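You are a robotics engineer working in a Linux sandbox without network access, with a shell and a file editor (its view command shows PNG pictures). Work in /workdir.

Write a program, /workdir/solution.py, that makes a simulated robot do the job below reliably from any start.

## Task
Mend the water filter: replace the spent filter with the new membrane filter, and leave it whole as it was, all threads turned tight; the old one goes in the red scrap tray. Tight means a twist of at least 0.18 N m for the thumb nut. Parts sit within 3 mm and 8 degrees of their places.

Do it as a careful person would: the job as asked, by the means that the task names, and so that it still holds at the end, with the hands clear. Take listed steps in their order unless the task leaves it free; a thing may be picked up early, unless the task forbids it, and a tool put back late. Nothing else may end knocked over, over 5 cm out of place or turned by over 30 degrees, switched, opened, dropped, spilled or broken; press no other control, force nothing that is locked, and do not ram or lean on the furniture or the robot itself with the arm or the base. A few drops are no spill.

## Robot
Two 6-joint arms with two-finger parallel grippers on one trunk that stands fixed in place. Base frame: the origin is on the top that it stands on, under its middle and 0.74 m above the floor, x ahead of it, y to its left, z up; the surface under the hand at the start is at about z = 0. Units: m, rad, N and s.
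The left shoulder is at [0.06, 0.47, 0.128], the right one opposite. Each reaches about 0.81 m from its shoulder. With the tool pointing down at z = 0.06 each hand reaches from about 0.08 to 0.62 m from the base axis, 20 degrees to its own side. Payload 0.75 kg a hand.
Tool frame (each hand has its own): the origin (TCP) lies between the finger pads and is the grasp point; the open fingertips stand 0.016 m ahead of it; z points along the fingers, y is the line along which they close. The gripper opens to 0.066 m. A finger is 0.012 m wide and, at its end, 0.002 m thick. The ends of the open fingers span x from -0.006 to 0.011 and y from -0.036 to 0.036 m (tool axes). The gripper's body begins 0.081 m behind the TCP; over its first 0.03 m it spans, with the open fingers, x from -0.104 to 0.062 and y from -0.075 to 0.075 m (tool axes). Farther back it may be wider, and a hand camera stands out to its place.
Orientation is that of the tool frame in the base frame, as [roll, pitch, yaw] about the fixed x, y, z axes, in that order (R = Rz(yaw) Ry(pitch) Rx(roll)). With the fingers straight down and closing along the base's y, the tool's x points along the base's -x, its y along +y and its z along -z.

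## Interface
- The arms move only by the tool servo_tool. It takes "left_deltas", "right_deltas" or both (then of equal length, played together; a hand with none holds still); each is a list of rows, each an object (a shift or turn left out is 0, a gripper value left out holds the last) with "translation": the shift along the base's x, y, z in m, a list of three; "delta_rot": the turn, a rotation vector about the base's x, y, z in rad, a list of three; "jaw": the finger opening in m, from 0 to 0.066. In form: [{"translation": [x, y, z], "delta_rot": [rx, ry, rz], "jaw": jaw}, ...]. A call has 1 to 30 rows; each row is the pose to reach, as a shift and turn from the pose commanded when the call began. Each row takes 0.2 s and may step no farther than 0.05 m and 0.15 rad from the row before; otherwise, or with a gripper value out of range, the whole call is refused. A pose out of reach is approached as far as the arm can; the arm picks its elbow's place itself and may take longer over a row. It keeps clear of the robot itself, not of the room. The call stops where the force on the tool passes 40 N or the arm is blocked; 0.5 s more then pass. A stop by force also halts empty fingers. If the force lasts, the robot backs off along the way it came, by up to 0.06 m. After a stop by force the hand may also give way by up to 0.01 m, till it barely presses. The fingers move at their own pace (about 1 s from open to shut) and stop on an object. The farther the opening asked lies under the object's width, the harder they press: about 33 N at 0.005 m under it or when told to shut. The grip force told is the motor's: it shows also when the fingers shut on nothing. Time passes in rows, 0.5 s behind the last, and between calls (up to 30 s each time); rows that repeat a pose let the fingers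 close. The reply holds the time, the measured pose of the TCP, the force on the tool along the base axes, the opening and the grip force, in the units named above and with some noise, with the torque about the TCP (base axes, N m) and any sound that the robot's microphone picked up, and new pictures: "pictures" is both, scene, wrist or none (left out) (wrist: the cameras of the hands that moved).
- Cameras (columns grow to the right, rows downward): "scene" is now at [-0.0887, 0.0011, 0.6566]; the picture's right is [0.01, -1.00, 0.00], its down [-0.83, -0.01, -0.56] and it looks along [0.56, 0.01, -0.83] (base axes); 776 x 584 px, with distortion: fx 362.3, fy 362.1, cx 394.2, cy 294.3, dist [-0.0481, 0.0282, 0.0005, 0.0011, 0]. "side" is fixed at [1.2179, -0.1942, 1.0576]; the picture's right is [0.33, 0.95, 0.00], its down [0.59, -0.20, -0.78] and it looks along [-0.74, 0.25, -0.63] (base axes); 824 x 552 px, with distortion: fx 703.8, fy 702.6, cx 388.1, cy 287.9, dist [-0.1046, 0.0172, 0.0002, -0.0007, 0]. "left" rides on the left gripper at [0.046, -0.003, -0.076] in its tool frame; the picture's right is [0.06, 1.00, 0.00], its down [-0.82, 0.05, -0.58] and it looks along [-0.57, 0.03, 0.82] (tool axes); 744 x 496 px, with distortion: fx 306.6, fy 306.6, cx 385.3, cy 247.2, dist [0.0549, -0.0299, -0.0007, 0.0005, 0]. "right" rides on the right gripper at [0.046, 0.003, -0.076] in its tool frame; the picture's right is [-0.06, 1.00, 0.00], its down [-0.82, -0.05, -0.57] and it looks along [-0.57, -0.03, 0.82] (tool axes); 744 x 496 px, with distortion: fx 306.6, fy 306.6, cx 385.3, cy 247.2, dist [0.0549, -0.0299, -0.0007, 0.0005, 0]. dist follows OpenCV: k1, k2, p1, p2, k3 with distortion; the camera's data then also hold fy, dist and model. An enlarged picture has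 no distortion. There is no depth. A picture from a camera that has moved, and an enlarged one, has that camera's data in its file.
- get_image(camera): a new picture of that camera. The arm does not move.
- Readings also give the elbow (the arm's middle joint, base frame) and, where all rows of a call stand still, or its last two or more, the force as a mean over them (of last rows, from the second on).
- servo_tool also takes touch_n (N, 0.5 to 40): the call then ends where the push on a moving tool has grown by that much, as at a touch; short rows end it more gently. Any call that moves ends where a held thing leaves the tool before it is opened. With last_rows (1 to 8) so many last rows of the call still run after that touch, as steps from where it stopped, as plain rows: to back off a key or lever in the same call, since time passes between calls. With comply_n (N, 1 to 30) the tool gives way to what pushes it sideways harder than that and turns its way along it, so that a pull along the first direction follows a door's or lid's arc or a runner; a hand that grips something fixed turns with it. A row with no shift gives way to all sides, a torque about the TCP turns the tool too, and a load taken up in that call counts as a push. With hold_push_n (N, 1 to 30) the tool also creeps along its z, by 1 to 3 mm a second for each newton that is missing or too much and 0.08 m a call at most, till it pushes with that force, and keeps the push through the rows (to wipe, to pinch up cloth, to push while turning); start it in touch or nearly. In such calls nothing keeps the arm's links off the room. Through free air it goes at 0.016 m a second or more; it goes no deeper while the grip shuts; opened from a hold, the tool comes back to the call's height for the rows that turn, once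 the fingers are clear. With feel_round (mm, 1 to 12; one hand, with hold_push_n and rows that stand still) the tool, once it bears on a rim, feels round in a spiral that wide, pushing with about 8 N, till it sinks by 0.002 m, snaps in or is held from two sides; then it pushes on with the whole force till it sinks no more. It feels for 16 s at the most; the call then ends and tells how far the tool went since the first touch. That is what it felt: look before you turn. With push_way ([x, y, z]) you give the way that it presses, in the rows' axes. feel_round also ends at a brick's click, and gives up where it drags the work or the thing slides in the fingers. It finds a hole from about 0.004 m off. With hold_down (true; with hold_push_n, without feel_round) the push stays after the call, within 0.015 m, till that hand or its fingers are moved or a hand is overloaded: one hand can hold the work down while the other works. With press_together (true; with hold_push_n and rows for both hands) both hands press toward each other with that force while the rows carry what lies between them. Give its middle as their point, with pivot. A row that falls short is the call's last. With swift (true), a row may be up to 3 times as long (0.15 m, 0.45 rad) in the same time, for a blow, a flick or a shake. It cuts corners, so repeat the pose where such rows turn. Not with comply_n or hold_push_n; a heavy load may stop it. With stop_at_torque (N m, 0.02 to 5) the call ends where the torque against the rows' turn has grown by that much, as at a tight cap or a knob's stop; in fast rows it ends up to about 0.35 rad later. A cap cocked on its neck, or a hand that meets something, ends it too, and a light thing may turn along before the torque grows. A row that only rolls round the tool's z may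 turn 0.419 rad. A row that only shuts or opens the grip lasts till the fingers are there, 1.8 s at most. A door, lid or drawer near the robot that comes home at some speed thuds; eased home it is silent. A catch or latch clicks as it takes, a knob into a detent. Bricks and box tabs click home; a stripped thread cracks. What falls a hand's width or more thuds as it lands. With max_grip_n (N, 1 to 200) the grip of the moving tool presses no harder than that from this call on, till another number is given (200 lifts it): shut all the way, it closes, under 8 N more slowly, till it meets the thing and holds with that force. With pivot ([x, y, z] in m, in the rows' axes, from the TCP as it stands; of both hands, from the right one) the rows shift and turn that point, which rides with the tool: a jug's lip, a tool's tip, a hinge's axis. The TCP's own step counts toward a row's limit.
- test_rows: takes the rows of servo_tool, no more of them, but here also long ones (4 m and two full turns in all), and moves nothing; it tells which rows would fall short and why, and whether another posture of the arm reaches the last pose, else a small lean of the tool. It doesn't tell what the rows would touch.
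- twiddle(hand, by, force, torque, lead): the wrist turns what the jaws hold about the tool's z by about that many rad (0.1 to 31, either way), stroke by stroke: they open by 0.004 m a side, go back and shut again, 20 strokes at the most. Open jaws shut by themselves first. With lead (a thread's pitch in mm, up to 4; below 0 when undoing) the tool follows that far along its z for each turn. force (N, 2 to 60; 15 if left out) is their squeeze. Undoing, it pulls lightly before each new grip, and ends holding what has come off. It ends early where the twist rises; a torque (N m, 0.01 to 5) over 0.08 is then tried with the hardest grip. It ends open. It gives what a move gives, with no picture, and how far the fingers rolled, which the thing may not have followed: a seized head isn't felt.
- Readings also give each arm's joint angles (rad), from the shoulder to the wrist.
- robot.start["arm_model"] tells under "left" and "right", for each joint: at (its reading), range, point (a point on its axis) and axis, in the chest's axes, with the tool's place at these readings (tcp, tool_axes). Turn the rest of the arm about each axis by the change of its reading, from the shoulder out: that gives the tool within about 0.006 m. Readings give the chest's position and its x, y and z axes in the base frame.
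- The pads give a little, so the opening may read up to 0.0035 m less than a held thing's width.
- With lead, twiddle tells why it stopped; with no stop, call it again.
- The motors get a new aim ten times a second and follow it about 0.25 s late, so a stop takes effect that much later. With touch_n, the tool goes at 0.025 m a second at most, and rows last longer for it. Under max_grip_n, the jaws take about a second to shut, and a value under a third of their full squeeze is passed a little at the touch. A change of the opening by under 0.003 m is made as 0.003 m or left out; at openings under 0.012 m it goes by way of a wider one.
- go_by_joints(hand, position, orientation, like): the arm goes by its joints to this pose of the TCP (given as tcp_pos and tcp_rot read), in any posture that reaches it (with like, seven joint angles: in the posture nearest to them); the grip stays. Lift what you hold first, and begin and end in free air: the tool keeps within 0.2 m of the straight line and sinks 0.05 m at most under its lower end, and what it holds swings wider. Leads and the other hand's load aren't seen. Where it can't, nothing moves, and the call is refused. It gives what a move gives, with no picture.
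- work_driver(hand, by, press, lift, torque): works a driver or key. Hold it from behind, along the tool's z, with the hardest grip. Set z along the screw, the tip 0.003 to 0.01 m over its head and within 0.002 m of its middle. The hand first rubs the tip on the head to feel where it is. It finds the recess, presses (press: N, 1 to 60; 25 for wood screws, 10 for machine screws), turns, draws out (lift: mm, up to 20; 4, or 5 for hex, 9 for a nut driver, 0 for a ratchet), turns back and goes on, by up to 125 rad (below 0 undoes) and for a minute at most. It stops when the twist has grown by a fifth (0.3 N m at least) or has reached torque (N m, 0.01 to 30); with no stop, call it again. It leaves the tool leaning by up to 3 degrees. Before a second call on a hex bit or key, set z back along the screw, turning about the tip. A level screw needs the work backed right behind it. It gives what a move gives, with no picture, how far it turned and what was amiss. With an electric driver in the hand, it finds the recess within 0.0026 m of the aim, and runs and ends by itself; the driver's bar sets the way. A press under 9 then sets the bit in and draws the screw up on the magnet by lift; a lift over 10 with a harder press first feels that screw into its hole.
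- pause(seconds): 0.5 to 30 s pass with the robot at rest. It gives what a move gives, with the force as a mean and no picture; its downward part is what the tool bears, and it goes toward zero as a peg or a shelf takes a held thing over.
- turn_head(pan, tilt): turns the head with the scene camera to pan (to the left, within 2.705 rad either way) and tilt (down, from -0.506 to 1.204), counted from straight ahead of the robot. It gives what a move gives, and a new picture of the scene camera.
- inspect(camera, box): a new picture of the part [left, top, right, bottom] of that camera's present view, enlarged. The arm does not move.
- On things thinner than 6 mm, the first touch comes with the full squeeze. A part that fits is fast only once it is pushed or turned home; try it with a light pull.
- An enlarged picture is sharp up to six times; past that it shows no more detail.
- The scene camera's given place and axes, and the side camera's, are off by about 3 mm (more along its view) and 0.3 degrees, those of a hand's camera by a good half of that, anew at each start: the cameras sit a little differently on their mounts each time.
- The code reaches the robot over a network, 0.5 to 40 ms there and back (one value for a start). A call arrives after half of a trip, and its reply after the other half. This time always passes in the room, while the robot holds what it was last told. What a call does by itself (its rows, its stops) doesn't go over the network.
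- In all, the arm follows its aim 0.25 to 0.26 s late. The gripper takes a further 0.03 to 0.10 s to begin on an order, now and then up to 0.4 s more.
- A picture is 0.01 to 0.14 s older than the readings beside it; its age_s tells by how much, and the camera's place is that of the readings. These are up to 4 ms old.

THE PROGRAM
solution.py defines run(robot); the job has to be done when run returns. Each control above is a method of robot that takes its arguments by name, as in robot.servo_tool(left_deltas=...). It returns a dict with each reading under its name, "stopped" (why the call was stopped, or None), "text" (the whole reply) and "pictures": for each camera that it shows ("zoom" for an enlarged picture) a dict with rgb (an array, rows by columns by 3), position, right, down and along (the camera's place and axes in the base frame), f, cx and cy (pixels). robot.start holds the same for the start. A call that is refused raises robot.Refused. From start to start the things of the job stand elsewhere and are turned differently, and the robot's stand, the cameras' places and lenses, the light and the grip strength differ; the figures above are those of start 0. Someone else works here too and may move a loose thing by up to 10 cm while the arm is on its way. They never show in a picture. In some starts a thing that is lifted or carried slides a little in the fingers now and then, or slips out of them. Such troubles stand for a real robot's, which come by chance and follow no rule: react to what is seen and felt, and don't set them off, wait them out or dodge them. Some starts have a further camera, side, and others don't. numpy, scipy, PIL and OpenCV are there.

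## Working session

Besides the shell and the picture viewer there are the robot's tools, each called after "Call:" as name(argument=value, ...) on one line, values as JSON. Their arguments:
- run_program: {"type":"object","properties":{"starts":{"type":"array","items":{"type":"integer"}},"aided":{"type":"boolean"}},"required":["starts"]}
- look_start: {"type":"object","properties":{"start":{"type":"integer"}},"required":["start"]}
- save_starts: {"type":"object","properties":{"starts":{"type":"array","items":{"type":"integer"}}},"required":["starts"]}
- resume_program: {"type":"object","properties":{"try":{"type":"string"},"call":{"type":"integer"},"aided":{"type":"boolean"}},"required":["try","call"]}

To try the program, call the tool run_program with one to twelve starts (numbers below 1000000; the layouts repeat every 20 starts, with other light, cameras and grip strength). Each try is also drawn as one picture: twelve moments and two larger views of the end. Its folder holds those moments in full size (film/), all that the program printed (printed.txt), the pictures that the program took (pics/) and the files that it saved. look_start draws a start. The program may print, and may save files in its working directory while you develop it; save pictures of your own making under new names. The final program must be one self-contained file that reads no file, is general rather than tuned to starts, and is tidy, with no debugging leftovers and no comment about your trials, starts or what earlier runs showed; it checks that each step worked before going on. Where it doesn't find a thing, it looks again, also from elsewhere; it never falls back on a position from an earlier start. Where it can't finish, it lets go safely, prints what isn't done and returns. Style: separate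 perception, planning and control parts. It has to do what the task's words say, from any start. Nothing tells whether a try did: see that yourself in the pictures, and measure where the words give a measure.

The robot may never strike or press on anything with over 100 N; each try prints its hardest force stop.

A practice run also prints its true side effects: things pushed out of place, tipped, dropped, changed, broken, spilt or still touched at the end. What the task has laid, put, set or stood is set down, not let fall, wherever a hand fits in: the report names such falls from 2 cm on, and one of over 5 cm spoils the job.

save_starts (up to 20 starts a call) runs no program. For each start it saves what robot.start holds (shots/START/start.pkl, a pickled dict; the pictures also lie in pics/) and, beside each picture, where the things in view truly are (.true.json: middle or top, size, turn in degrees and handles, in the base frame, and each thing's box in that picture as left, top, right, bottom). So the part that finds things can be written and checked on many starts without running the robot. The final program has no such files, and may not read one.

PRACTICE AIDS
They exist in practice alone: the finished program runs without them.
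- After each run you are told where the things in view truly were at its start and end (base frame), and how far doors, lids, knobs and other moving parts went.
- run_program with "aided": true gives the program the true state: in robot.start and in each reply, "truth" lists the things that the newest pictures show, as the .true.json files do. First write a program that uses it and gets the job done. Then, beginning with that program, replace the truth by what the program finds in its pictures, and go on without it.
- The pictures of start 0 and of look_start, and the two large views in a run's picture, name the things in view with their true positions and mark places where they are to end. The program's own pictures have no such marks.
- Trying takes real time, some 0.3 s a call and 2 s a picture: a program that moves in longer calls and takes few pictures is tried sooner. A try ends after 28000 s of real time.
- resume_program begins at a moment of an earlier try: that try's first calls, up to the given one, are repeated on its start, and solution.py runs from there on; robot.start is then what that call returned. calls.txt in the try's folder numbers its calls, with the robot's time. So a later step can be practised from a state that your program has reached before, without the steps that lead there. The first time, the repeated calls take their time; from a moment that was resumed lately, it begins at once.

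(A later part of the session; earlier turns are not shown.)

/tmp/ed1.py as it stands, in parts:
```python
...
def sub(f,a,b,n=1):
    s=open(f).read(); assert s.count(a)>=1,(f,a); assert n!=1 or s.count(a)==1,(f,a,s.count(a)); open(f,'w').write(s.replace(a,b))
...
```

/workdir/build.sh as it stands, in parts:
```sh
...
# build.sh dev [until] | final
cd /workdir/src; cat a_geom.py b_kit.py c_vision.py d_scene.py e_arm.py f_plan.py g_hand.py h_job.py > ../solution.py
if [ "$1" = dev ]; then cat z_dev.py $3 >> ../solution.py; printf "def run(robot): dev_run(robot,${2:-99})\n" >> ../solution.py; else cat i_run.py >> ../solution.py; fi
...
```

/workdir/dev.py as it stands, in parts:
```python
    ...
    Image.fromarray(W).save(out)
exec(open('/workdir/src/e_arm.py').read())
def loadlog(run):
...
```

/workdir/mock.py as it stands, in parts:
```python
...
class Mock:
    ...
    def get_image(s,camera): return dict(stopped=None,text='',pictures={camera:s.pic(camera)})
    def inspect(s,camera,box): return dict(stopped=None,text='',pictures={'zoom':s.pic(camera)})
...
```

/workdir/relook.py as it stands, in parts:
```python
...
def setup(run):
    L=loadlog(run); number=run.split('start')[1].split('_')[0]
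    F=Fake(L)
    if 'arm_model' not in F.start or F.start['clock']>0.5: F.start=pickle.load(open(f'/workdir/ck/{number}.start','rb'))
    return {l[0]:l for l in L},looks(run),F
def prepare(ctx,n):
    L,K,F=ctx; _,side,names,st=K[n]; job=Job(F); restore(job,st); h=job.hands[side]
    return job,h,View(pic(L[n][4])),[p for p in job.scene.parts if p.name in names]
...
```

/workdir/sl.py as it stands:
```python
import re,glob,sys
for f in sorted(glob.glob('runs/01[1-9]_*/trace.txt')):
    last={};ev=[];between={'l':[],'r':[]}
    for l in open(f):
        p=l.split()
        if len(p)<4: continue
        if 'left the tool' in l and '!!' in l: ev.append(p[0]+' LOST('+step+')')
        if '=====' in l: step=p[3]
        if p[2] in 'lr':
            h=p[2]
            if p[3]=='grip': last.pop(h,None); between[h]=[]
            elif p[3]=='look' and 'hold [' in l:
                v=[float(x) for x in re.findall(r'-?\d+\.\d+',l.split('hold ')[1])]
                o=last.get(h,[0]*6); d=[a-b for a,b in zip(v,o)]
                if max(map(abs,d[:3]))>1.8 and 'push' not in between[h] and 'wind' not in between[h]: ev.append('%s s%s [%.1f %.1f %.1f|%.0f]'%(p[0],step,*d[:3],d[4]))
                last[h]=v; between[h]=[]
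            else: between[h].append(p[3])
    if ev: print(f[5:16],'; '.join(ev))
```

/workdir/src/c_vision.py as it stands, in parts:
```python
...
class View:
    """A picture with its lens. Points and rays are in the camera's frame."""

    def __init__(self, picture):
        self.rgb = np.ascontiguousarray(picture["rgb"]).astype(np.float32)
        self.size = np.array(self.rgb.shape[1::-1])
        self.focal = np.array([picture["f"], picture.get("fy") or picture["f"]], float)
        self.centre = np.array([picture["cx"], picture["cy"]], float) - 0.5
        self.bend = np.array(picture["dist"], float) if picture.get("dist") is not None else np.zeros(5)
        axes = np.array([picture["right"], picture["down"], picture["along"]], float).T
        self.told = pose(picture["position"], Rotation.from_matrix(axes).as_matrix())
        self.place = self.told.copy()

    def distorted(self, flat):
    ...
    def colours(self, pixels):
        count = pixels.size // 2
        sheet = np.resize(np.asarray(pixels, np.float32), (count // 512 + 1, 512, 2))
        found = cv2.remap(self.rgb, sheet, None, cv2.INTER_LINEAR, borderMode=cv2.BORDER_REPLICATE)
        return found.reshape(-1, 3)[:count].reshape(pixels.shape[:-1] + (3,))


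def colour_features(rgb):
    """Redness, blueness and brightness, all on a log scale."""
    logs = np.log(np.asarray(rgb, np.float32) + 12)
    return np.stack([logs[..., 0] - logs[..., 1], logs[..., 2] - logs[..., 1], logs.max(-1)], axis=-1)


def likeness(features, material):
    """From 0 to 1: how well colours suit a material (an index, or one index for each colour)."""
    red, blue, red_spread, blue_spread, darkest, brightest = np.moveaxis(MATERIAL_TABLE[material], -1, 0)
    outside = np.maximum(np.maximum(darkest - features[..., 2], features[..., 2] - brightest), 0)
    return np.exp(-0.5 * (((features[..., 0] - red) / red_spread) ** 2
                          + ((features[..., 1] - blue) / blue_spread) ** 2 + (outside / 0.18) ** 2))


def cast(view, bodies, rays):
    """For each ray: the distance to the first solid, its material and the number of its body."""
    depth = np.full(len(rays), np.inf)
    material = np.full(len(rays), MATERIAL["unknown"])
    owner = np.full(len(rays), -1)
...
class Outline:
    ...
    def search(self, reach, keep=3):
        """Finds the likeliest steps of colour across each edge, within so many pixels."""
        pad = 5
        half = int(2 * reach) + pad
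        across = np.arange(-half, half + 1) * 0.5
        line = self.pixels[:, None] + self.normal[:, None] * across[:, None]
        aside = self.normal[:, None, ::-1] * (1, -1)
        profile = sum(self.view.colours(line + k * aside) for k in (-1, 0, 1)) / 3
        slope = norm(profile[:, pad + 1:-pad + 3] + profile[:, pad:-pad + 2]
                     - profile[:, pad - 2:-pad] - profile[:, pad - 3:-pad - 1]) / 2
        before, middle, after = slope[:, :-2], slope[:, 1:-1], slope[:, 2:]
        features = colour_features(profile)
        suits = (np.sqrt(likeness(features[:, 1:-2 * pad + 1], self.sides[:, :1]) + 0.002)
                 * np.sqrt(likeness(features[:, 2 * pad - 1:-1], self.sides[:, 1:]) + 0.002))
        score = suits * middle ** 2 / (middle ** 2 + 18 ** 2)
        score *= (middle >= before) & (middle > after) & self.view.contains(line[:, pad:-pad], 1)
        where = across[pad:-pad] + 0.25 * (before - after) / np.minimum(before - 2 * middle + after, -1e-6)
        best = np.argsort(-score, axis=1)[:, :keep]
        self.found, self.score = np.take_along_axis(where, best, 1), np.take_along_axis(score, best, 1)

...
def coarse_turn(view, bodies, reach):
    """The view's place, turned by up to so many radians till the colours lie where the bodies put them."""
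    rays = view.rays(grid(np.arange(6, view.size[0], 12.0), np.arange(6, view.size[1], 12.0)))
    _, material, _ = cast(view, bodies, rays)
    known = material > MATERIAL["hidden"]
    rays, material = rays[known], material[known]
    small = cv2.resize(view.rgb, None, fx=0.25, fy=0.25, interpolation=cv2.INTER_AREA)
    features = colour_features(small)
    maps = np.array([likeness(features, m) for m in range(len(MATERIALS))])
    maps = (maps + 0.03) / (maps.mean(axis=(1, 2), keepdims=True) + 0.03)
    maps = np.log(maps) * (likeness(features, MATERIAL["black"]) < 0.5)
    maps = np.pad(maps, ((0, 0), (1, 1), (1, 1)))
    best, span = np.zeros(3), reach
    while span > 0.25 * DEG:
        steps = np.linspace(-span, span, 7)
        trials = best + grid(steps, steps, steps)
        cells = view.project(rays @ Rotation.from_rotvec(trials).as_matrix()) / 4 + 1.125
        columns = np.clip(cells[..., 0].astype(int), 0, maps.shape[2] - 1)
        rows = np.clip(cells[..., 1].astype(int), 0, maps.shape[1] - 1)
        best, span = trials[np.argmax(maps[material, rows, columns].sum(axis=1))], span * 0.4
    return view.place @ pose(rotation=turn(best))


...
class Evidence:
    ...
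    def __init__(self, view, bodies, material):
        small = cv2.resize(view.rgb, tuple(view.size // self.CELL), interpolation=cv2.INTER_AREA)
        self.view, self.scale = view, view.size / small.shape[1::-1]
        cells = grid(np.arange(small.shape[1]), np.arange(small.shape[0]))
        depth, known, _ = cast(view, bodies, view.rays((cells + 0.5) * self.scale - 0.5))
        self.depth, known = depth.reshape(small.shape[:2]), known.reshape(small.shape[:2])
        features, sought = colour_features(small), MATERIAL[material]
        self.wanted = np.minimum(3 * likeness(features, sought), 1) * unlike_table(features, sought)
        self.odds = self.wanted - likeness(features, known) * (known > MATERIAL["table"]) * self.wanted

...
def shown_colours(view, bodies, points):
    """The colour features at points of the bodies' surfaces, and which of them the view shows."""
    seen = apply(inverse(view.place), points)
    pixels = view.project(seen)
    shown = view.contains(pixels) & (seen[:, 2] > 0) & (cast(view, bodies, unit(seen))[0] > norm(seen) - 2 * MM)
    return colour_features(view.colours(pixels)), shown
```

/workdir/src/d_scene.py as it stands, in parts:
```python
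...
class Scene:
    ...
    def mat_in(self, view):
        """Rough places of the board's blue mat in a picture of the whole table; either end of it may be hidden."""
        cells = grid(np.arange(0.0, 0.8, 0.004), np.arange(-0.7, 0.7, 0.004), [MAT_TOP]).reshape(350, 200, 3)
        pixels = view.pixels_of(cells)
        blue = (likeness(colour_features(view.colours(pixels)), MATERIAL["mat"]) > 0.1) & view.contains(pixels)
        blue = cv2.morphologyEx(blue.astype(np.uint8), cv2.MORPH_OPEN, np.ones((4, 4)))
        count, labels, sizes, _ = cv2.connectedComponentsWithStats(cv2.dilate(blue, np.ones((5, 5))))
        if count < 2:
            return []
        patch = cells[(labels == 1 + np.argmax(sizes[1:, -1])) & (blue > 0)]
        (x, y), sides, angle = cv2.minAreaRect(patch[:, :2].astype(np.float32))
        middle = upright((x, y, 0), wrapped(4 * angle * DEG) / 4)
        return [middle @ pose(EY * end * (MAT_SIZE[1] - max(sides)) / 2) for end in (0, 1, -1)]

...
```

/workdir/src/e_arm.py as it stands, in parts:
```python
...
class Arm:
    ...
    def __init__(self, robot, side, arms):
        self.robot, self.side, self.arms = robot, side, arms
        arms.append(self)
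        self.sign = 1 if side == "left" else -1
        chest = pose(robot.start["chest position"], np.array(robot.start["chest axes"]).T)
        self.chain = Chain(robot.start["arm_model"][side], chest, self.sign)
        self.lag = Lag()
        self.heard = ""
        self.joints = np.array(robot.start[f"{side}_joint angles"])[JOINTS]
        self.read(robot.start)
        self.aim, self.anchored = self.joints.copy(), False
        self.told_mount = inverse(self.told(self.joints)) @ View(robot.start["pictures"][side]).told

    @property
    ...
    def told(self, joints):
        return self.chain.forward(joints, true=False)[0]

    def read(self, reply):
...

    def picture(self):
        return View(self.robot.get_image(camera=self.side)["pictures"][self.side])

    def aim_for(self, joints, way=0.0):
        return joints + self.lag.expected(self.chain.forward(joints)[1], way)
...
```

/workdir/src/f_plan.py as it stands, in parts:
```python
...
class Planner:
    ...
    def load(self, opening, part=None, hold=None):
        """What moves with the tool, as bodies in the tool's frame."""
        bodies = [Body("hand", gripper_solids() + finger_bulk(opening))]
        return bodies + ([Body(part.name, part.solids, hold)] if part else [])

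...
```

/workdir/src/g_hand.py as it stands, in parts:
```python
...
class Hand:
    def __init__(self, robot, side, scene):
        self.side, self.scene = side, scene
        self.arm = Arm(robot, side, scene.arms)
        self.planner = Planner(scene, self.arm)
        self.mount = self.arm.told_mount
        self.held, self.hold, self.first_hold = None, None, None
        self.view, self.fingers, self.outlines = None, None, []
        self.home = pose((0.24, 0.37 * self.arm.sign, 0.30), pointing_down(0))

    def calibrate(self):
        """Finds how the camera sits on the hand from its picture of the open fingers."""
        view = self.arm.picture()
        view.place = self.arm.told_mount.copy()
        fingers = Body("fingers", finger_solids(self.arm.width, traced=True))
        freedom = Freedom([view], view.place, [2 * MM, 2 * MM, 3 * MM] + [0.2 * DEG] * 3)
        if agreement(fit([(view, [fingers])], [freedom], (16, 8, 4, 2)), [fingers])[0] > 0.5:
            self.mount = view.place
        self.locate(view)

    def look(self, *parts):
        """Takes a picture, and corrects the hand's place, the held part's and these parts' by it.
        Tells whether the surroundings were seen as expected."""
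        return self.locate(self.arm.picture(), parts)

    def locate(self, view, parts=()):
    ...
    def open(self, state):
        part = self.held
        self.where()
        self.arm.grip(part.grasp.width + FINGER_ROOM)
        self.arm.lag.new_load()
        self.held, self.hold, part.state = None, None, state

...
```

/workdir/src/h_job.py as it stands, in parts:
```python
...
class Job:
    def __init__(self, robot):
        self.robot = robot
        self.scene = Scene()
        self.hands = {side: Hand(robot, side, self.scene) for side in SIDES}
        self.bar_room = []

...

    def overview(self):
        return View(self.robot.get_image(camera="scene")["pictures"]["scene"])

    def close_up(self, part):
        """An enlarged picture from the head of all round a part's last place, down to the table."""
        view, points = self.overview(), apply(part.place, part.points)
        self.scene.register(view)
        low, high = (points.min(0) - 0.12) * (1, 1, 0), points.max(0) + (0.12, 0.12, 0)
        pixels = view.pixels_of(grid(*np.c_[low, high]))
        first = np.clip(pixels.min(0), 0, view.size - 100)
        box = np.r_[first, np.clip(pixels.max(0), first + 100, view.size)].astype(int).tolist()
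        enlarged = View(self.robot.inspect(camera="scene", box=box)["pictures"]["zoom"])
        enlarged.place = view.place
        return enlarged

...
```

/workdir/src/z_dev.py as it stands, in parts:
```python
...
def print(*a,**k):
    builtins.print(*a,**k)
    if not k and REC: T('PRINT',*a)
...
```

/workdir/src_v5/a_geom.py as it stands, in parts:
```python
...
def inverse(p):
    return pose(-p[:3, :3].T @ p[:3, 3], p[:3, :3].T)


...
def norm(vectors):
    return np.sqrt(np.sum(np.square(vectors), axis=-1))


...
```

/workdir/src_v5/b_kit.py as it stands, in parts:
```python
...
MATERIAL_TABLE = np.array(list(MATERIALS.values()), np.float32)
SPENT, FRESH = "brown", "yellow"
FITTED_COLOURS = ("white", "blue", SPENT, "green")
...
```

View /workdir/v/wb.png

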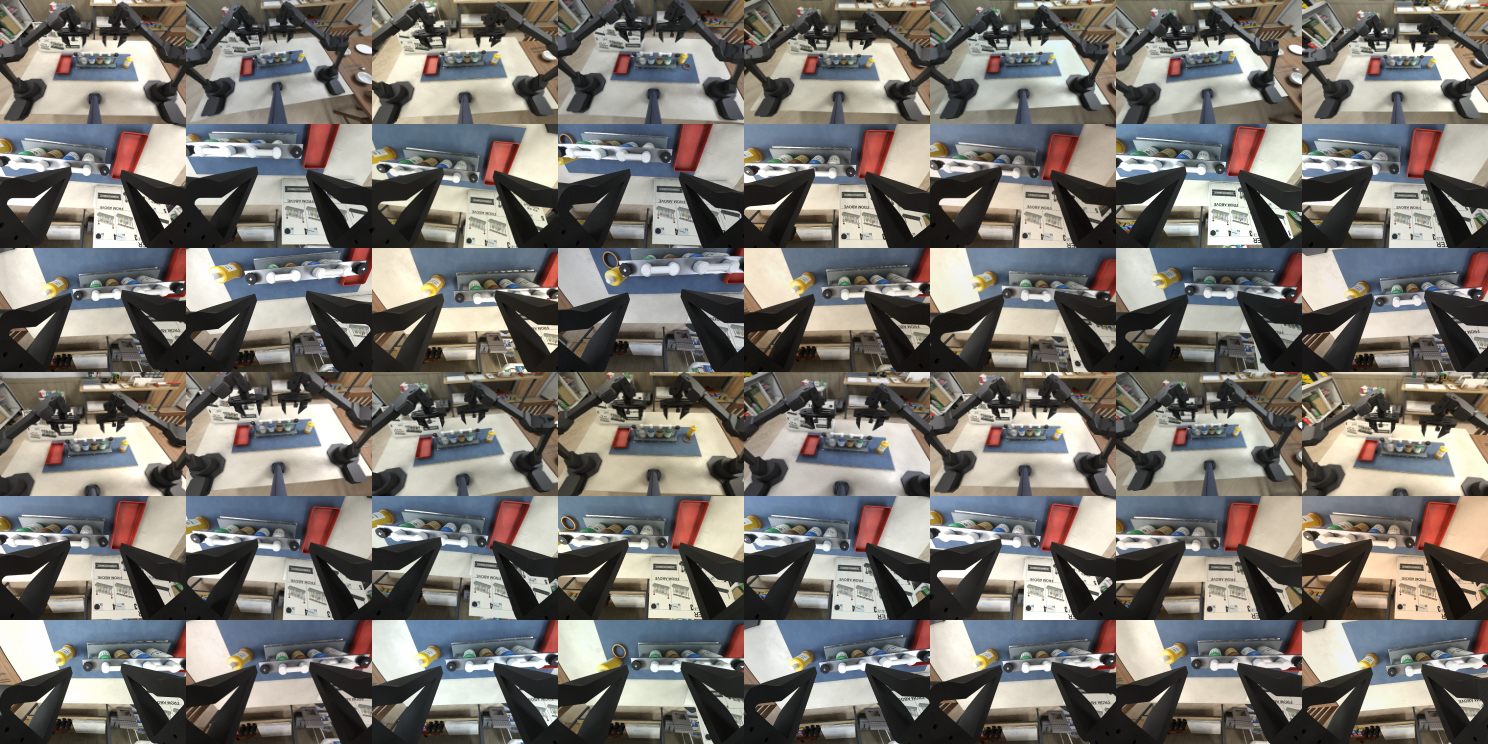

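```bash
cd /workdir && cat > wb3.py <<'E'
import pickle,numpy as np,cv2
np.set_printoptions(precision=3,suppress=True,linewidth=200)
S=pickle.load(open('v/small.pkl','rb'))
def feats(rgb):
    l=np.log(rgb.astype(np.float32)+12); return np.stack([l[...,0]-l[...,1],l[...,2]-l[...,1],l.max(-1)],-1).reshape(-1,3)
def mode(ch,start,rad):
    c=np.array(start,float)
    for r in rad:
        w=np.exp(-0.5*np.sum(((ch-c)/r)**2,1)); c=w@ch/w.sum()
    return c,w
R=[]
for n,p in S:
    for c in p:
        f=feats(p[c]); ok=p[c].reshape(-1,3).max(1)<250
        pale=f[ok&(f[:,2]>4.85)]
        t,w=mode(pale[:,:2],(0.02,-0.07),np.geomspace(0.15,0.03,8))
        mid=f[(f[:,2]>4.2)&ok]
        m,w2=mode(mid[:,:2],t+(-0.25,0.3),np.geomspace(0.08,0.04,6))
        R.append((n,('scene','left','right').index(c),*t,w@pale[:,2]/w.sum(),w.sum()/len(f),*m,w2@mid[:,2]/w2.sum(),w2.sum()/len(f),1-ok.mean()))
R=np.array(R)
for k in range(3):
    a=R[R[:,1]==k]; print(k,'mean',a[:,2:].mean(0),'\n  sd',a[:,2:].std(0),'\n min',a[:,2:].min(0),'\n max',a[:,2:].max(0),'\n mat-table',(a[:,6:8]-a[:,2:4]).mean(0),(a[:,6:8]-a[:,2:4]).std(0), 'slopes',[np.polyfit(a[:,2+j],a[:,6+j],1)[0] for j in (0,1)])
print(R[np.isin(R[:,0],(-69,-70))])
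d=R[:,6:8]-R[:,2:4]; d-=d.mean(0); print(R[np.argsort(-np.abs(d).max(1))[:12]])
E
python3 wb3.py
```

```text
0 mean [ 0.019 -0.072  5.339  0.259 -0.17   0.175  4.964  0.04   0.038] 
  sd [0.031 0.035 0.047 0.049 0.034 0.035 0.08  0.009 0.044] 
 min [-0.046 -0.219  5.156  0.134 -0.245  0.079  4.738  0.022  0.   ] 
 max [ 0.169 -0.002  5.431  0.368 -0.051  0.257  5.143  0.058  0.22 ] 
 mat-table [-0.189  0.247] [0.009 0.01 ] slopes [np.float64(1.0321849589538055), np.float64(0.9841085499529264)]
1 mean [ 0.012 -0.06   5.362  0.22  -0.168  0.176  4.976  0.122  0.045] 
  sd [0.03  0.031 0.05  0.049 0.035 0.034 0.105 0.024 0.064] 
 min [-0.075 -0.168  5.196  0.041 -0.264  0.056  4.73   0.032  0.   ] 
 max [ 0.147  0.017  5.439  0.296 -0.024  0.252  5.402  0.176  0.414] 
 mat-table [-0.18   0.236] [0.009 0.011] slopes [np.float64(1.1212836946390563), np.float64(1.052933263275468)]
2 mean [ 0.008 -0.057  5.378  0.17  -0.18   0.183  4.932  0.142  0.045] 
  sd [0.027 0.028 0.055 0.047 0.032 0.033 0.105 0.019 0.058] 
 min [-0.067 -0.117  5.155  0.047 -0.27   0.104  4.618  0.093  0.   ] 
 max [ 0.08   0.009  5.465  0.234 -0.098  0.266  5.214  0.179  0.214] 
 mat-table [-0.188  0.24 ] [0.011 0.014] slopes [np.float64(1.1142831994666678), np.float64(1.0610443786377652)]
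[[-69.      0.      0.065  -0.124   5.393   0.177  -0.112   0.107   5.017   0.058   0.159]
 [-69.      1.      0.147  -0.168   5.417   0.157  -0.024   0.056   4.858   0.122   0.108]
 [-69.      2.      0.021  -0.075   5.448   0.16   -0.142   0.144   5.018   0.168   0.006]
 [-70.      0.      0.031  -0.1     5.43    0.254  -0.155   0.148   5.071   0.051   0.102]
 [-70.      1.      0.05   -0.104   5.338   0.224  -0.128   0.132   4.924   0.156   0.015]
 [-70.      2.      0.035  -0.07    5.426   0.114  -0.143   0.162   5.087   0.142   0.104]]
[[-20.      1.     -0.047  -0.029   5.323   0.041  -0.218   0.149   5.333   0.133   0.317]
 [-48.      0.      0.169  -0.219   5.358   0.175  -0.063   0.079   4.932   0.03    0.178]
 [-46.      2.      0.042  -0.045   5.27    0.047  -0.098   0.14    5.108   0.169   0.2  ]
 [-77.      2.     -0.042  -0.014   5.283   0.052  -0.214   0.173   5.214   0.133   0.207]
 [-25.      2.      0.027  -0.024   5.261   0.056  -0.128   0.166   5.148   0.147   0.213]
 [544.      2.      0.006  -0.054   5.296   0.055  -0.159   0.14    5.062   0.144   0.214]
 [-26.      0.      0.055  -0.136   5.374   0.191  -0.155   0.15    5.033   0.028   0.078]
 [556.      1.      0.003  -0.055   5.364   0.072  -0.159   0.144   5.141   0.146   0.222]
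 [ 16.      2.     -0.005  -0.049   5.329   0.068  -0.171   0.152   5.102   0.12    0.18 ]
 [-16.      2.     -0.005  -0.049   5.329   0.068  -0.171   0.152   5.102   0.12    0.18 ]
 [-67.      2.      0.009  -0.081   5.315   0.067  -0.16    0.122   5.04    0.141   0.165]
 [546.      2.      0.011  -0.102   5.432   0.141  -0.138   0.104   4.975   0.171   0.   ]]
```

```bash
cd /workdir && cp -r src src_v6 && cd src && cat > /tmp/e.py <<'E'
exec(open('/tmp/ed1.py').read())
f='c_vision.py'
sub(f,'''    """A picture with its lens. Points and rays are in the camera's frame."""

    def __init__(self, picture):
        self.rgb = np.ascontiguousarray(picture["rgb"]).astype(np.float32)
''','''    """A picture with its lens and its white balance. Points and rays are in the camera's frame."""

    def __init__(self, picture, gains):
        self.rgb = np.ascontiguousarray(picture["rgb"]).astype(np.float32)
        self.gains = gains
''')
sub(f,'''        return found.reshape(-1, 3)[:count].reshape(pixels.shape[:-1] + (3,))

''','''        return found.reshape(-1, 3)[:count].reshape(pixels.shape[:-1] + (3,))

    def features(self, colours):
        """The features of some of the picture's colours, without its cast; what is overexposed stays white."""
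        return colour_features(np.minimum(colours * self.gains, 255 * self.gains.min()))


class Camera:
    def __init__(self, robot, name):
        self.robot, self.name = robot, name
        first = robot.start["pictures"][name]
        self.gains = white_balance(first["rgb"])
        self.first_place = View(first, self.gains).told

    def picture(self):
        return View(self.robot.get_image(camera=self.name)["pictures"][self.name], self.gains)

    def enlarged(self, box):
        return View(self.robot.inspect(camera=self.name, box=box)["pictures"]["zoom"], self.gains)

''')
sub(f,'''def likeness(features, material):''','''def white_balance(rgb):
    """The gains that take a camera's colour cast out, by a picture that shows the table and the mat."""
    colours = cv2.resize(np.asarray(rgb), None, fx=0.25, fy=0.25, interpolation=cv2.INTER_AREA).reshape(-1, 3)
    features = colour_features(colours[colours.max(axis=1) < 250])
    casts = [features[features[:, 2] > darkest, :2] - usual for usual, darkest in PLAIN_COLOURS]
    tint = np.zeros(2)
    for spread in np.geomspace(0.1, 0.03, 8):
        weights = [np.exp(-0.5 * (norm(cast - tint) / spread) ** 2) for cast in casts]
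        tint = np.mean([(weight @ cast + tint) / (weight.sum() + 1) for weight, cast in zip(weights, casts)], axis=0)
    return np.exp(-1.07 * np.array([tint[0], 0, tint[1]], np.float32))


def likeness(features, material):''')
sub(f,"features = colour_features(profile)","features = self.view.features(profile)")
sub(f,"    features = colour_features(small)\n    maps","    features = view.features(small)\n    maps")
sub(f,"features, sought = colour_features(small),","features, sought = view.features(small),")
sub(f,"return colour_features(view.colours(pixels)), shown","return view.features(view.colours(pixels)), shown")
s=open(f).read(); s=s.replace("casts = [features","tints = [features").replace("norm(cast - tint) / spread) ** 2) for cast in casts]","norm(each - tint) / spread) ** 2) for each in tints]").replace("(weight @ cast + tint) / (weight.sum() + 1) for weight, cast in zip(weights, casts)]","(weight @ each + tint) / (weight.sum() + 1) for weight, each in zip(weights, tints)]"); open(f,'w').write(s)
sub('d_scene.py',"likeness(colour_features(view.colours(pixels))","likeness(view.features(view.colours(pixels))")
sub('b_kit.py','''SPENT, FRESH = ''','''# The redness and blueness of the table and of the mat in plain light, and the least brightness of each
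PLAIN_COLOURS = (((0.013, -0.063), 4.85), ((-0.173, 0.178), 4.2))
SPENT, FRESH = ''')
f='e_arm.py'
sub(f,'''        self.told_mount = inverse(self.told(self.joints)) @ View(robot.start["pictures"][side]).told
''','')
sub(f,'''    def picture(self):
        return View(self.robot.get_image(camera=self.side)["pictures"][self.side])

''','')
f='g_hand.py'
sub(f,'''        self.mount = self.arm.told_mount
''','''        self.camera = Camera(robot, side)
        self.mount = self.told_mount = inverse(self.arm.told(self.arm.joints)) @ self.camera.first_place
''')
sub(f,'''        view = self.arm.picture()
        view.place = self.arm.told_mount.copy()''','''        view = self.camera.picture()
        view.place = self.told_mount.copy()''')
sub(f,"self.locate(self.arm.picture(), parts)","self.locate(self.camera.picture(), parts)")
f='h_job.py'
sub(f,'''        self.robot = robot
        self.scene = Scene()''','''        self.scene = Scene()
        self.head = Camera(robot, "scene")''')
sub(f,'''    def overview(self):
        return View(self.robot.get_image(camera="scene")["pictures"]["scene"])

''','')
sub(f,'''enlarged = View(self.robot.inspect(camera="scene", box=box)["pictures"]["zoom"])''','enlarged = self.head.enlarged(box)')
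sub(f,"self.overview()","self.head.picture()",0)
E
python3 /tmp/e.py; cd ..; grep -n "View(\|overview\|\.picture\b\|picture()\|told_mount\|colour_features" mock.py mc*.py f1.py f2.py relook.py dev.py sl.py src/*.py | cut -c1-190
```

```text
mock.py:11:        for h in s.K: s.M[h]=inverse(s.fk(h,s.q[h]))@View(s.start['pictures'][h]).told
f1.py:16:        h=job.hands[cam]; h.locate(View(pic(p))); return h.view
f1.py:18:    if cam=='scene': v=View(pic(p)); S.register(v); return v
f1.py:19:    v=View(pic(L[n-1][2]['pictures']['scene'])); S.register(v); z=View(pic(p)); z.place=v.place; return z
f1.py:31:        f=colour_features(v.colours(v.pixels_of(apply(part.place,np.array([[0,0,.033],[0,.03,.034],[0,-.03,.034],[-.04,0,0],[-.04,.05,0],[-.04,-.05,0]]))))); print(f.round(2).tolist
f2.py:14:        v=View(pic(p)); pts=apply(place,part.points)
relook.py:27:    return job,h,View(pic(L[n][4])),[p for p in job.scene.parts if p.name in names]
src/b_kit.py:6:# name: redness, blueness, their spreads, least and greatest brightness (see colour_features)
src/c_vision.py:53:        return colour_features(np.minimum(colours * self.gains, 255 * self.gains.min()))
src/c_vision.py:61:        self.first_place = View(first, self.gains).told
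src/c_vision.py:64:        return View(self.robot.get_image(camera=self.name)["pictures"][self.name], self.gains)
src/c_vision.py:67:        return View(self.robot.inspect(camera=self.name, box=box)["pictures"]["zoom"], self.gains)
src/c_vision.py:70:def colour_features(rgb):
src/c_vision.py:79:    features = colour_features(colours[colours.max(axis=1) < 250])
src/g_hand.py:22:        self.mount = self.told_mount = inverse(self.arm.told(self.arm.joints)) @ self.camera.first_place
src/g_hand.py:29:        view = self.camera.picture()
src/g_hand.py:30:        view.place = self.told_mount.copy()
src/g_hand.py:40:        return self.locate(self.camera.picture(), parts)
src/h_job.py:54:        view, points = self.head.picture(), apply(part.place, part.points)
src/h_job.py:72:        if not scene.survey(self.head.picture()):
src/h_job.py:75:            if not scene.survey(self.head.picture()):
src/h_job.py:99:        if not scene.survey(self.head.picture()):
src/h_job.py:120:        view = self.head.picture()
```

```bash
cd /workdir && cat mock.py; cat dev.py | head -60
```

```text
"""A kinematic stand-in robot: catches crashes and planning failures before a real run. No hand pictures."""
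import pickle, sys, os, json, numpy as np, shutil
from scipy.spatial.transform import Rotation as Rot
G={'__name__':'sol'}; exec(compile(open('/workdir/solution.py').read(),'solution.py','exec'),G); globals().update({k:v for k,v in G.items() if not k.startswith('__')})
class Mock:
    class Refused(Exception): pass
    def __init__(s,start):
        s.start=pickle.load(open(f'/workdir/shots/{start}/start.pkl','rb'))
        s.K={h:Chain(s.start['arm_model'][h],pose(s.start['chest position']),g) for h,g in SIDES.items()}
        s.q={h:s.K[h].zero.copy() for h in s.K}; s.aim={h:s.q[h].copy() for h in s.K}; s.w={h:.066 for h in s.K}; s.t=0; s.M={}; s.nutz={h:NUT_Z for h in s.K}; s.on={h:True for h in s.K}; s.pics=0
        for h in s.K: s.M[h]=inverse(s.fk(h,s.q[h]))@View(s.start['pictures'][h]).told
    def fk(s,h,q): return s.K[h].forward(q)[0]
    def reply(s,**k):
        r=dict(stopped=None,text='',clock=s.t,pictures={})
        for h in s.K:
            T=s.fk(h,s.q[h]); q=np.zeros(7); q[JOINTS]=s.q[h]
            r.update({h+'_tcp_pos':list(T[:3,3]),h+'_tcp_rot':list(Rot.from_matrix(T[:3,:3]).as_euler('xyz')),h+'_force':[0,0,0],h+'_torque':[0,0,0],h+'_grip_width':s.w[h],h+'_gripper_force':0.,h+'_joint angles':list(q)})
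        r['heard']=getattr(s,'snd',None); s.snd=None
        r.update(k); return r
    def step(s,h,aim):
        s.aim[h]=aim; free=aim-Lag.SAG*s.K[h].forward(aim)[1][2,:6]; old=s.q[h]
        q=np.clip(old,free-Lag.FRICTION,free+Lag.FRICTION)
        J=G['JOB']; H=J.hands[h]; S=J.scene; stop=None
        if H.held:
            P=s.fk(h,q)@H.hold; part=H.held; near=norm((P-S.seat_of(part))[:2,3])<0.02
            lo,hi=(part.seat[2,3] if near else MAT_TOP+TRAY_FLOOR*(norm((P-S.tray.place)[:2,3])<.05)),9
            if part in S.nuts.values() and near:
                if not s.on[h] and P[2,3]<THREAD_Z and S.fresh.state=='fitted': s.on[h]=True; s.nutz[h]=THREAD_Z
                if s.on[h]:
                    d=s.K[h].sign*(q[5]-old[5])*THREAD_LEAD/2/np.pi
                    if s.nutz[h]+d<NUT_Z-1e-9 and d<0: q[5]=old[5]+(q[5]-old[5])*(NUT_Z-s.nutz[h])/d; stop='torque'; d=NUT_Z-s.nutz[h]
                    s.nutz[h]+=d; lo=hi=s.nutz[h]
                    if lo>THREAD_Z+.0002: s.on[h]=False; hi=9; s.nutz[h]=0
            z=np.clip(P[2,3],lo,hi)
            if part.grasp.pipe and near and P[2,3]<lo-.01 and not H.snapped: s.snd='snap'
            if z!=P[2,3]:
                q=q.copy()
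                if abs((s.fk(h,old)@H.hold)[2,3]-z)<3e-4: q[:5]=old[:5]; P=s.fk(h,q)@H.hold
                q[1]+=(z-P[2,3])/s.K[h].forward(q)[1][2,1]
        s.q[h]=q; s.minel=min(getattr(s,'minel',9),q[2]); return stop
    def servo_tool(s,**kw):
        stop=None
        for h in s.K:
            rows=kw.get(h+'_deltas')
            if not rows: continue
            assert len(rows)<=30
            T0=s.fk(h,s.aim[h]); P=T0
            for row in rows:
                T=nudged(T0,np.r_[row.get('translation',[0,0,0]),row.get('delta_rot',[0,0,0])])
                v=turn_vector(P[:3,:3].T@T[:3,:3]); assert norm((T-P)[:3,3])<=.05 and norm(v)<=(.419 if norm(v[:2])<.003 else .15),v
                st=s.step(h,s.K[h].solve(T,s.aim[h])); P=T; s.t+=.2
                if 'jaw' in row:
                    s.t+=.8; s.w[h]=row['jaw']
                    if row['jaw']<.005:
                        J=G['JOB']; c=[p for p in J.scene.parts if p.grasp and p.state!='lost' and norm(apply(p.place,EZ*p.grasp.height)-apply(s.fk(h,s.q[h]),PAD))<.014]
                        s.w[h]=(J.hands[h].held or c[0]).grasp.width-.002
                if st and 'stop_at_torque' in kw: stop=st; s.aim[h]=s.q[h]; break
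        s.t+=.5
        return s.reply(stopped=stop)
    def pic(s,camera):
        p=dict(s.start['pictures'][camera]); s.pics+=1
        if camera in s.K:
            T=s.fk(camera,s.q[camera])@s.M[camera]; p.update(position=T[:3,3],right=T[:3,0],down=T[:3,1],along=T[:3,2])
        return p
    def get_image(s,camera): return dict(stopped=None,text='',pictures={camera:s.pic(camera)})
    def inspect(s,camera,box): return dict(stopped=None,text='',pictures={'zoom':s.pic(camera)})
    def go_by_joints(s,hand,position,orientation,like=None):
        s.step(hand,s.K[hand].solve(pose(position,Rot.from_euler('xyz',orientation).as_matrix()),s.q[hand])); return s.reply()
    def turn_head(s,**kw): return dict(s.reply(),pictures={'scene':s.pic('scene')})
    def pause(s,**kw): return s.reply()
def locate(h,view,parts=()):
    h.view,h.fingers=view,Body('fingers',finger_solids(h.arm.width)); h.ride(h.arm.pose); return True
Hand.locate=locate; Hand.sees=lambda h,p:True
class NoPng:
    def __getattr__(s,k): return (lambda *a:(0,None)) if k=='imencode' else getattr(cv2,k)
G['cv2']=NoPng()
for n in sys.argv[1:]:
    d='/tmp/mock_start%d'%(900000+int(n) if int(n)<1000 else int(n)); shutil.rmtree(d,ignore_errors=True); os.makedirs(d); os.chdir(d)
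    m=Mock(int(n)%20); G['run'](m); G['install']=lambda:None; print(n,'pictures',m.pics,'min elbow %.2f'%m.minel,'leans',[l.split()[-1] for l in open('trace.txt') if ' go ' in l and int(l.split()[-1])>3],flush=True)
os.system('rm -f /workdir/ck/9000*')
import pickle, json, glob, time, sys
import numpy as np, cv2
from PIL import Image
np.set_printoptions(precision=2,suppress=True,linewidth=200)
for f in ('a_geom','b_kit','c_vision','d_scene'): exec(open(f'/workdir/src/{f}.py').read())
def loadpic(base):
    base=base.replace('.png','')
    p=json.load(open(base+'.json')); p['rgb']=np.array(Image.open(base+'.png').convert('RGB')); return p
def assembled_old(rack=(0.32,-0.005,0)):
    K=pose(rack)
    B=[Body('kit',kit_solids(),K.copy()),Body('ring',ring_solids(),K.copy())]
    for i,m in enumerate(['white','blue','brown','green']):
        B.append(Body('f%d'%i,filter_solids(m),K@pose((0,(1.5-i)*d('pitch'),d('fil_z')))))
    B.append(Body('new',filter_solids('yellow'),K@pose((d('board_at'),d('ring_y'),d('board_z')))))
    B.append(Body('bar',bar_solids(),K@pose((0,0,d('bar_z')))))
    for s in(-1,1):
        B.append(Body('nut%d'%s,nut_solids(),K@pose((0,s*d('stud_y'),d('nut_z')))))
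        B.append(Body('link%d'%s,link_solids(),K@pose((0,s*d('pitch'),d('link_z')))))
    B.append(Body('tray',tray_solids(),K@pose((d('board_at'),d('tray_at'),d('board_z')))))
    return B
def draw(view,bodies,out=None,scale=2,crop=None,alledges=False,outline=None):
    im=view.rgb.astype(np.uint8)
    x0,y0,x1,y1=crop or (0,0,*view.size)
    im=cv2.resize(im[y0:y1,x0:x1],None,fx=scale,fy=scale,interpolation=cv2.INTER_CUBIC)
    def dot(p,c,r=1):
        q=((np.array(p)-(x0,y0)+0.5)*scale-0.5)
        if np.all(np.abs(q)<1e4): cv2.circle(im,tuple(int(round(v*16)) for v in q),int(r*16),c,-1,cv2.LINE_AA,4)
    if alledges:
        for b in bodies:
            eye=apply(inverse(b.place),view.place[:3,3])
            for s in b.solids:
                P=apply(inverse(view.place)@b.place,s.edges(eye)[0][::alledges])
                P=P[P[:,2]>0.4*norm(P)]
                if not len(P): continue
                dep,_,_=cast(view,bodies,unit(P))
                for p in view.project(P[dep>norm(P)-0.0006]): dot(p,(255,0,255),0.6)
    else:
        o=outline
        if o is None: o=Outline(view,bodies); o.search(4)
        miss,w=o.match(0.8); off=o.offsets()
        for p,n,m,ww,f in zip(o.pixels,o.normal,miss,w,off):
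            dot(p+n*f,(0,255,0) if abs(m)<0.5 and ww>0.1 else (255,255,0) if abs(m)<1.2 and ww>0.1 else (255,0,255),0.9)
    if out: Image.fromarray(im).save(out)
    return im
def tile(ims,cols,out):
    h=max(i.shape[0] for i in ims);w=max(i.shape[1] for i in ims)
    W=np.zeros((h*((len(ims)+cols-1)//cols),w*cols,3),np.uint8)
    for k,i in enumerate(ims): W[h*(k//cols):h*(k//cols)+i.shape[0],w*(k%cols):w*(k%cols)+i.shape[1]]=i
    Image.fromarray(W).save(out)
exec(open('/workdir/src/e_arm.py').read())
def loadlog(run):
    out=[]
    with open(sorted(glob.glob(f'/workdir/runs/{run}*/log.pkl'))[0],'rb') as f:
        while True:
            try: out.append(pickle.load(f))
            except EOFError: return out
def pic(r,cam=None):
    p=dict(r['pictures'][cam] if cam else list(r['pictures'].values())[0]); p['rgb']=cv2.imdecode(p['rgb'],1); return p
def tool(r,h): return pose(r[h+'_tcp_pos'],Rotation.from_euler('xyz',r[h+'_tcp_rot']).as_matrix())
def fmt(v,k=1e3): return '['+' '.join('%.1f'%(x*k) for x in np.ravel(v))+']'
```

```bash
cd /workdir && export OMP_NUM_THREADS=1 && sed -i "s/View(s.start\['pictures'\]\[h\]).told/View(s.start['pictures'][h],1).told/" mock.py && sed -i "s/return job,h,View(pic(L\[n\]\[4\])),/return job,h,View(pic(L[n][4]),h.camera.gains) if 'v6' not in os.environ.get('SRC','') else View(pic(L[n][4])),/" relook.py && cat f1.py f2.py && python3 relook.py 014_start69 2 7 9 58 312 327; grep -n "look" runs/014_start69/trace.txt | sed -n 1,12p | cut -c1-200
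```

```text
exec(open('/workdir/mc.py').read().split("if __name__")[0])
def stream(f):
    with open(f,'rb') as fh:
        while True:
            try: yield pickle.load(fh)
            except EOFError: return
def pic(p): return dict(p,rgb=cv2.imdecode(p['rgb'],1))
def open_run(run):
    L={n:(name,kw,q) for n,tag,name,kw,q in stream(f'/workdir/runs/{run}/log.pkl')}
    K={k[0]:k for k in stream(f'/workdir/runs/{run}/looks.pkl')}
    s=dict(L[0][2]); s['pictures']={c:pic(p) for c,p in s['pictures'].items()}
    return L,K,Job(F0(s))
def view_at(L,K,job,n):
    (cam,p),=L[n][2]['pictures'].items(); k=K[min((m for m in K if m>=n),default=max(K))]; restore(job,k[3]); S=job.scene
    if cam in SIDES:
        h=job.hands[cam]; h.locate(View(pic(p))); return h.view
    for h in job.hands.values(): h.arm.joints=h.arm.chain.posture(h.home)
    if cam=='scene': v=View(pic(p)); S.register(v); return v
    v=View(pic(L[n-1][2]['pictures']['scene'])); S.register(v); z=View(pic(p)); z.place=v.place; return z
def draw(view,bodies,only):
    im=view.rgb[...,::-1].astype(np.uint8).copy(); o=Outline(view,bodies,3,only)
    for p in o.pixels: cv2.circle(im,tuple(np.round(p).astype(int).tolist()),1,(0,0,255),-1)
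    return im
if __name__=='__main__':
    L,K,job=open_run('012_start77'); rows=[]
    for n in (658,660,662,665,667):
        v=view_at(L,K,job,n); S=job.scene; part=S.links['left']
        bodies=S.bodies([part])+S.screens()+[part]; ev=Evidence(v,bodies[:-1],part.material)
        c=S.candidates(ev,part,part.centre,.15,4); print(n,[(p[:2,3]*1e3).round().tolist() for p in c])
        part.place=upright((.119,.249,0),0); fr=level_freedom([part],part.centre,.006,.07); sweep(v,bodies,fr,20,[part]); print('  true fit',agreement(fit([(v,bodies)],[fr],(6,3),[part]),[part]),part.place[:2,3])
        f=colour_features(v.colours(v.pixels_of(apply(part.place,np.array([[0,0,.033],[0,.03,.034],[0,-.03,.034],[-.04,0,0],[-.04,.05,0],[-.04,-.05,0]]))))); print(f.round(2).tolist())
        rows.append(np.hstack([cv2.resize(draw(v,bodies,[part]),(496,330)),cv2.resize(cv2.cvtColor((ev.odds*255).astype(np.uint8),8),(496,330))]))
    cv2.imwrite('v/a.png',np.vstack(rows[:4]))
exec(open('/workdir/f1.py').read().split("if __name__=='__main__':\n    L,K")[0])
import time
rng=np.random.default_rng(0); name=sys.argv[1]; tot=[0,0,0]
for run in sys.argv[2:]:
    L,K,job=open_run(run); S=job.scene; part=[p for p in S.parts if p.name==name][0]; res=[]; use=[]
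    for n in sorted(L):
        pics=L[n][2].get('pictures')
        if n==0 or not pics or len(pics)>1: continue
        (cam,p),=pics.items()
        if cam in SIDES and n not in K: continue
        k=K[min((m for m in K if m>=n),default=max(K))]
        place,state=k[3]['parts'][name]
        if state!=LOOSE or n>max(K): continue
        v=View(pic(p)); pts=apply(place,part.points)
        if v.contains(v.pixels_of(pts)).all() and (apply(inverse(v.place),pts)[:,2]>0).all() and (cam not in SIDES or (v.pixels_of(pts)[:,1].max()<200 and norm(v.place[:3,3]-place[:3,3])<.4)): use.append((n,cam))
    hand=[u for u in use if u[1] in SIDES]; use=[u for u in use if u[1] not in SIDES][:2]+hand[::max(len(hand)//3,1)][:3]
    for n,cam in use:
        v=view_at(L,K,job,n); true=part.centre; a=rng.uniform(0,7); part.place=shifted(part.place,.08*np.array([np.cos(a),np.sin(a),0])); part.state=LOST
        ok=S.find(v,part); e=norm(part.centre-true)*1e3; res.append('%s%d:%s'%(cam[0],n,'%.0f'%e+'L'*(not part.stands) if ok else 'none')); tot[0 if ok and e<6 else 1 if not ok else 2]+=1
    print(run,res,flush=True)
print(name,'good/none/wrong',tot)
2 True [-4.9 -2.9 0.9][-1.5 -0.0 0.5] [('board', 0.5745454545454546, 158), ('rack', 0.9705882352941176, 99), ('clamp bar', 0.7520661157024794, 91), ('white filter', 1.0, 20), ('blue filter', 0.8076923076923077, 21), ('spent filter', 0.9285714285714286, 26), ('green filter', 0.9130434782608695, 21), ('left stud', 0.75, 6), ('right stud', 0.875, 7), ('left thumb nut', 0.926829268292683, 38), ('right thumb nut', 0.7380952380952381, 31), ('left pipe link', 0.9850746268656716, 66), ('right pipe link', 0.9540229885057471, 83)]
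7 True [-5.1 -2.6 1.0][-1.3 -0.2 0.7] [('board', 0.9974811083123426, 396), ('rack', 0.8333333333333334, 50), ('clamp bar', 0.875, 63), ('white filter', 0.76, 19), ('blue filter', 0.9, 9), ('spent filter', 0.5, 7), ('green filter', 0.45454545454545453, 5), ('left stud', 0.7777777777777778, 7), ('right stud', 0.2, 1), ('left thumb nut', 0.7209302325581395, 31), ('left pipe link', 0.9516129032258065, 59), ('right pipe link', 0.8709677419354839, 27)]
9 True [-3.5 -5.2 1.9][-0.8 -0.4 0.7] [('board', 0.9880952380952381, 166), ('rack', 0.9058823529411765, 77), ('clamp bar', 0.8214285714285714, 23), ('white filter', 0.5526315789473685, 21), ('blue filter', 0.8, 16), ('spent filter', 1.0, 5), ('left pipe link', 1.0, 12)]
58 True [-5.0 -3.0 1.2][-1.5 0.3 0.6] [('board', 0.9961832061068703, 261), ('rack', 0.8943661971830986, 127), ('new filter', 0.6444444444444445, 29), ('clamp bar', 0.927710843373494, 154), ('white filter', 0.972972972972973, 36), ('blue filter', 0.7894736842105263, 15), ('spent filter', 0.7380952380952381, 31), ('green filter', 0.5, 14), ('right stud', 0.8, 4), ('right thumb nut', 0.696969696969697, 23), ('left pipe link', 0.8561643835616438, 125)]
312 True [1.2 0.3 0.0][-0.0 -0.1 0.1] [('board', 1.0, 298), ('rack', 0.972972972972973, 72), ('clamp bar', 0.9714285714285714, 136), ('blue filter', 1.0, 30), ('spent filter', 0.6640625, 85), ('green filter', 0.8461538461538461, 55), ('right pipe link', 0.75, 54)]
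327 True [-0.3 0.5 1.1][0.1 0.0 -0.2] [('board', 1.0, 282), ('rack', 0.9782608695652174, 45), ('scrap tray', 0.9484536082474226, 92), ('clamp bar', 0.9482758620689655, 110), ('spent filter', 0.8449612403100775, 109)]
1:#0 t0 ===== 0 look the kit over
2:#2 t0 l look False 0.00/0 corr [0.0 0.0 0.0][0.0 0.0 0.0] |
3:#4 t3 r look True 0.85/691 corr [-4.1 -4.4 1.2][1.0 2.6 -4.0] |
5:#7 t9 l look False 0.00/0 corr [0.0 0.0 0.0][0.0 0.0 0.0] |
7:#9 t16 l look False 0.00/0 corr [0.0 0.0 0.0][0.0 0.0 0.0] |
9:#11 t23 r look True 0.88/772 corr [1.0 -0.8 0.1][-0.0 -0.0 -0.0] |
11:#13 t28 r look True 0.90/326 corr [1.7 -0.3 0.3][0.0 -0.0 0.0] |
14:#17 t32 l look False 0.00/0 corr [0.0 0.0 0.0][0.0 0.0 0.0] |
17:#19 t40 l look False 0.00/0 corr [0.0 0.0 0.0][0.0 0.0 0.0] |
20:#22 t53 l look False 0.00/0 corr [0.0 0.0 0.0][0.0 0.0 0.0] |
29:#29 t73 r look True 0.98/784 corr [0.0 0.8 0.1][-0.0 -0.1 0.0] | right pipe link err[0.3 0.1 -0.1] z157.9 tilt 0.0/0 yaw -0.0/0 1.00/143;
31:#31 t74 r look True 0.95/788 corr [-0.1 0.2 0.1][0.0 0.1 -0.1] | right pipe link err[0.3 0.3 -0.0] z158.0 tilt 0.0/0 yaw 0.0/0 0.93/148;
```

```bash
cd /workdir && export OMP_NUM_THREADS=1 && cat > rl2.py <<'E'
"""rl2.py RUN...: redo the looks that had failed"""
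exec(open('/workdir/relook.py').read().split("if __name__")[0])
import re
for run in sys.argv[1:]:
    ctx=setup(run); bad=[]; step=0
    for l in open(glob.glob(f'runs/{run}*/trace.txt')[0]):
        if '=====' in l: step=int(l.split('=====')[1].split()[0])
        if 'look False' in l: bad.append((int(l.split()[0][1:]),step))
    out=[]
    for n,step in bad[:14]:
        job,h,view,parts=prepare(ctx,n); out.append('%d/s%d%s:%s'%(n,step,h.side[0],'ok' if h.locate(view,parts) else 'NO'))
    print(run,[h.camera.gains.round(2).tolist() for h in Job(ctx[2]).hands.values()],len(bad),*out,flush=True)
E
(python3 rl2.py 014_start51 014_start61 014_start62 014_start63 014_start65 014_start66 > v/a.txt &  python3 rl2.py 014_start70 014_start73 014_start74 014_start76 014_start97 > v/b.txt; wait); cat v/a.txt v/b.txt
```

```text
014_start51 [[1.0099999904632568, 1.0, 0.949999988079071], [1.0099999904632568, 1.0, 0.9399999976158142]] 9 2/s0l:ok 7/s0l:NO 145/s3l:NO 147/s3l:NO 154/s3l:NO 521/s11l:NO 522/s11l:NO 531/s11l:NO 538/s11l:NO
014_start61 [[1.0, 1.0, 1.0199999809265137], [1.0, 1.0, 1.0399999618530273]] 7 142/s3l:NO 144/s3l:NO 151/s3l:NO 223/s4r:ok 507/s11l:NO 509/s11l:NO 514/s11l:NO
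014_start62 [[1.0, 1.0, 1.0], [1.0499999523162842, 1.0, 0.9800000190734863]] 6 144/s3l:NO 146/s3l:NO 154/s3l:NO 523/s11l:NO 525/s11l:NO 531/s11l:NO
014_start63 [[0.9800000190734863, 1.0, 1.0199999809265137], [1.0399999618530273, 1.0, 0.9599999785423279]] 6 141/s3l:NO 143/s3l:NO 151/s3l:NO 508/s11l:NO 510/s11l:NO 515/s11l:NO
014_start65 [[0.949999988079071, 1.0, 1.0399999618530273], [0.9700000286102295, 1.0, 1.0199999809265137]] 6 148/s3l:NO 150/s3l:NO 160/s3l:NO 622/s11l:NO 624/s11l:NO 629/s11l:NO
014_start66 [[1.0, 1.0, 0.9800000190734863], [1.0299999713897705, 1.0, 0.9700000286102295]] 6 141/s3l:NO 143/s3l:NO 150/s3l:NO 667/s11l:NO 669/s11l:NO 674/s11l:NO
014_start70 [[0.9599999785423279, 1.0, 1.0499999523162842], [0.9700000286102295, 1.0, 1.0099999904632568]] 6 132/s3l:NO 134/s3l:NO 141/s3l:NO 494/s11l:NO 496/s11l:NO 501/s11l:NO
014_start73 [[0.9599999785423279, 1.0, 1.0099999904632568], [0.949999988079071, 1.0, 1.0299999713897705]] 7 145/s3l:NO 147/s3l:NO 156/s3l:NO 227/s4r:ok 560/s11l:NO 562/s11l:NO 567/s11l:NO
014_start74 [[0.9800000190734863, 1.0, 1.0099999904632568], [0.9800000190734863, 1.0, 1.0]] 6 135/s3l:NO 137/s3l:NO 146/s3l:NO 513/s11l:NO 515/s11l:NO 520/s11l:NO
014_start76 [[1.0299999713897705, 1.0, 0.9599999785423279], [1.0399999618530273, 1.0, 0.949999988079071]] 7 2/s0l:ok 7/s0l:NO 138/s3l:NO 140/s3l:NO 526/s11l:NO 528/s11l:NO 535/s11l:NO
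014_start97 [[1.0199999809265137, 1.0, 0.9800000190734863], [1.0399999618530273, 1.0, 0.9599999785423279]] 8 2/s0l:ok 7/s0l:NO 139/s3l:NO 141/s3l:NO 148/s3l:NO 507/s11l:NO 509/s11l:NO 514/s11l:NO
```

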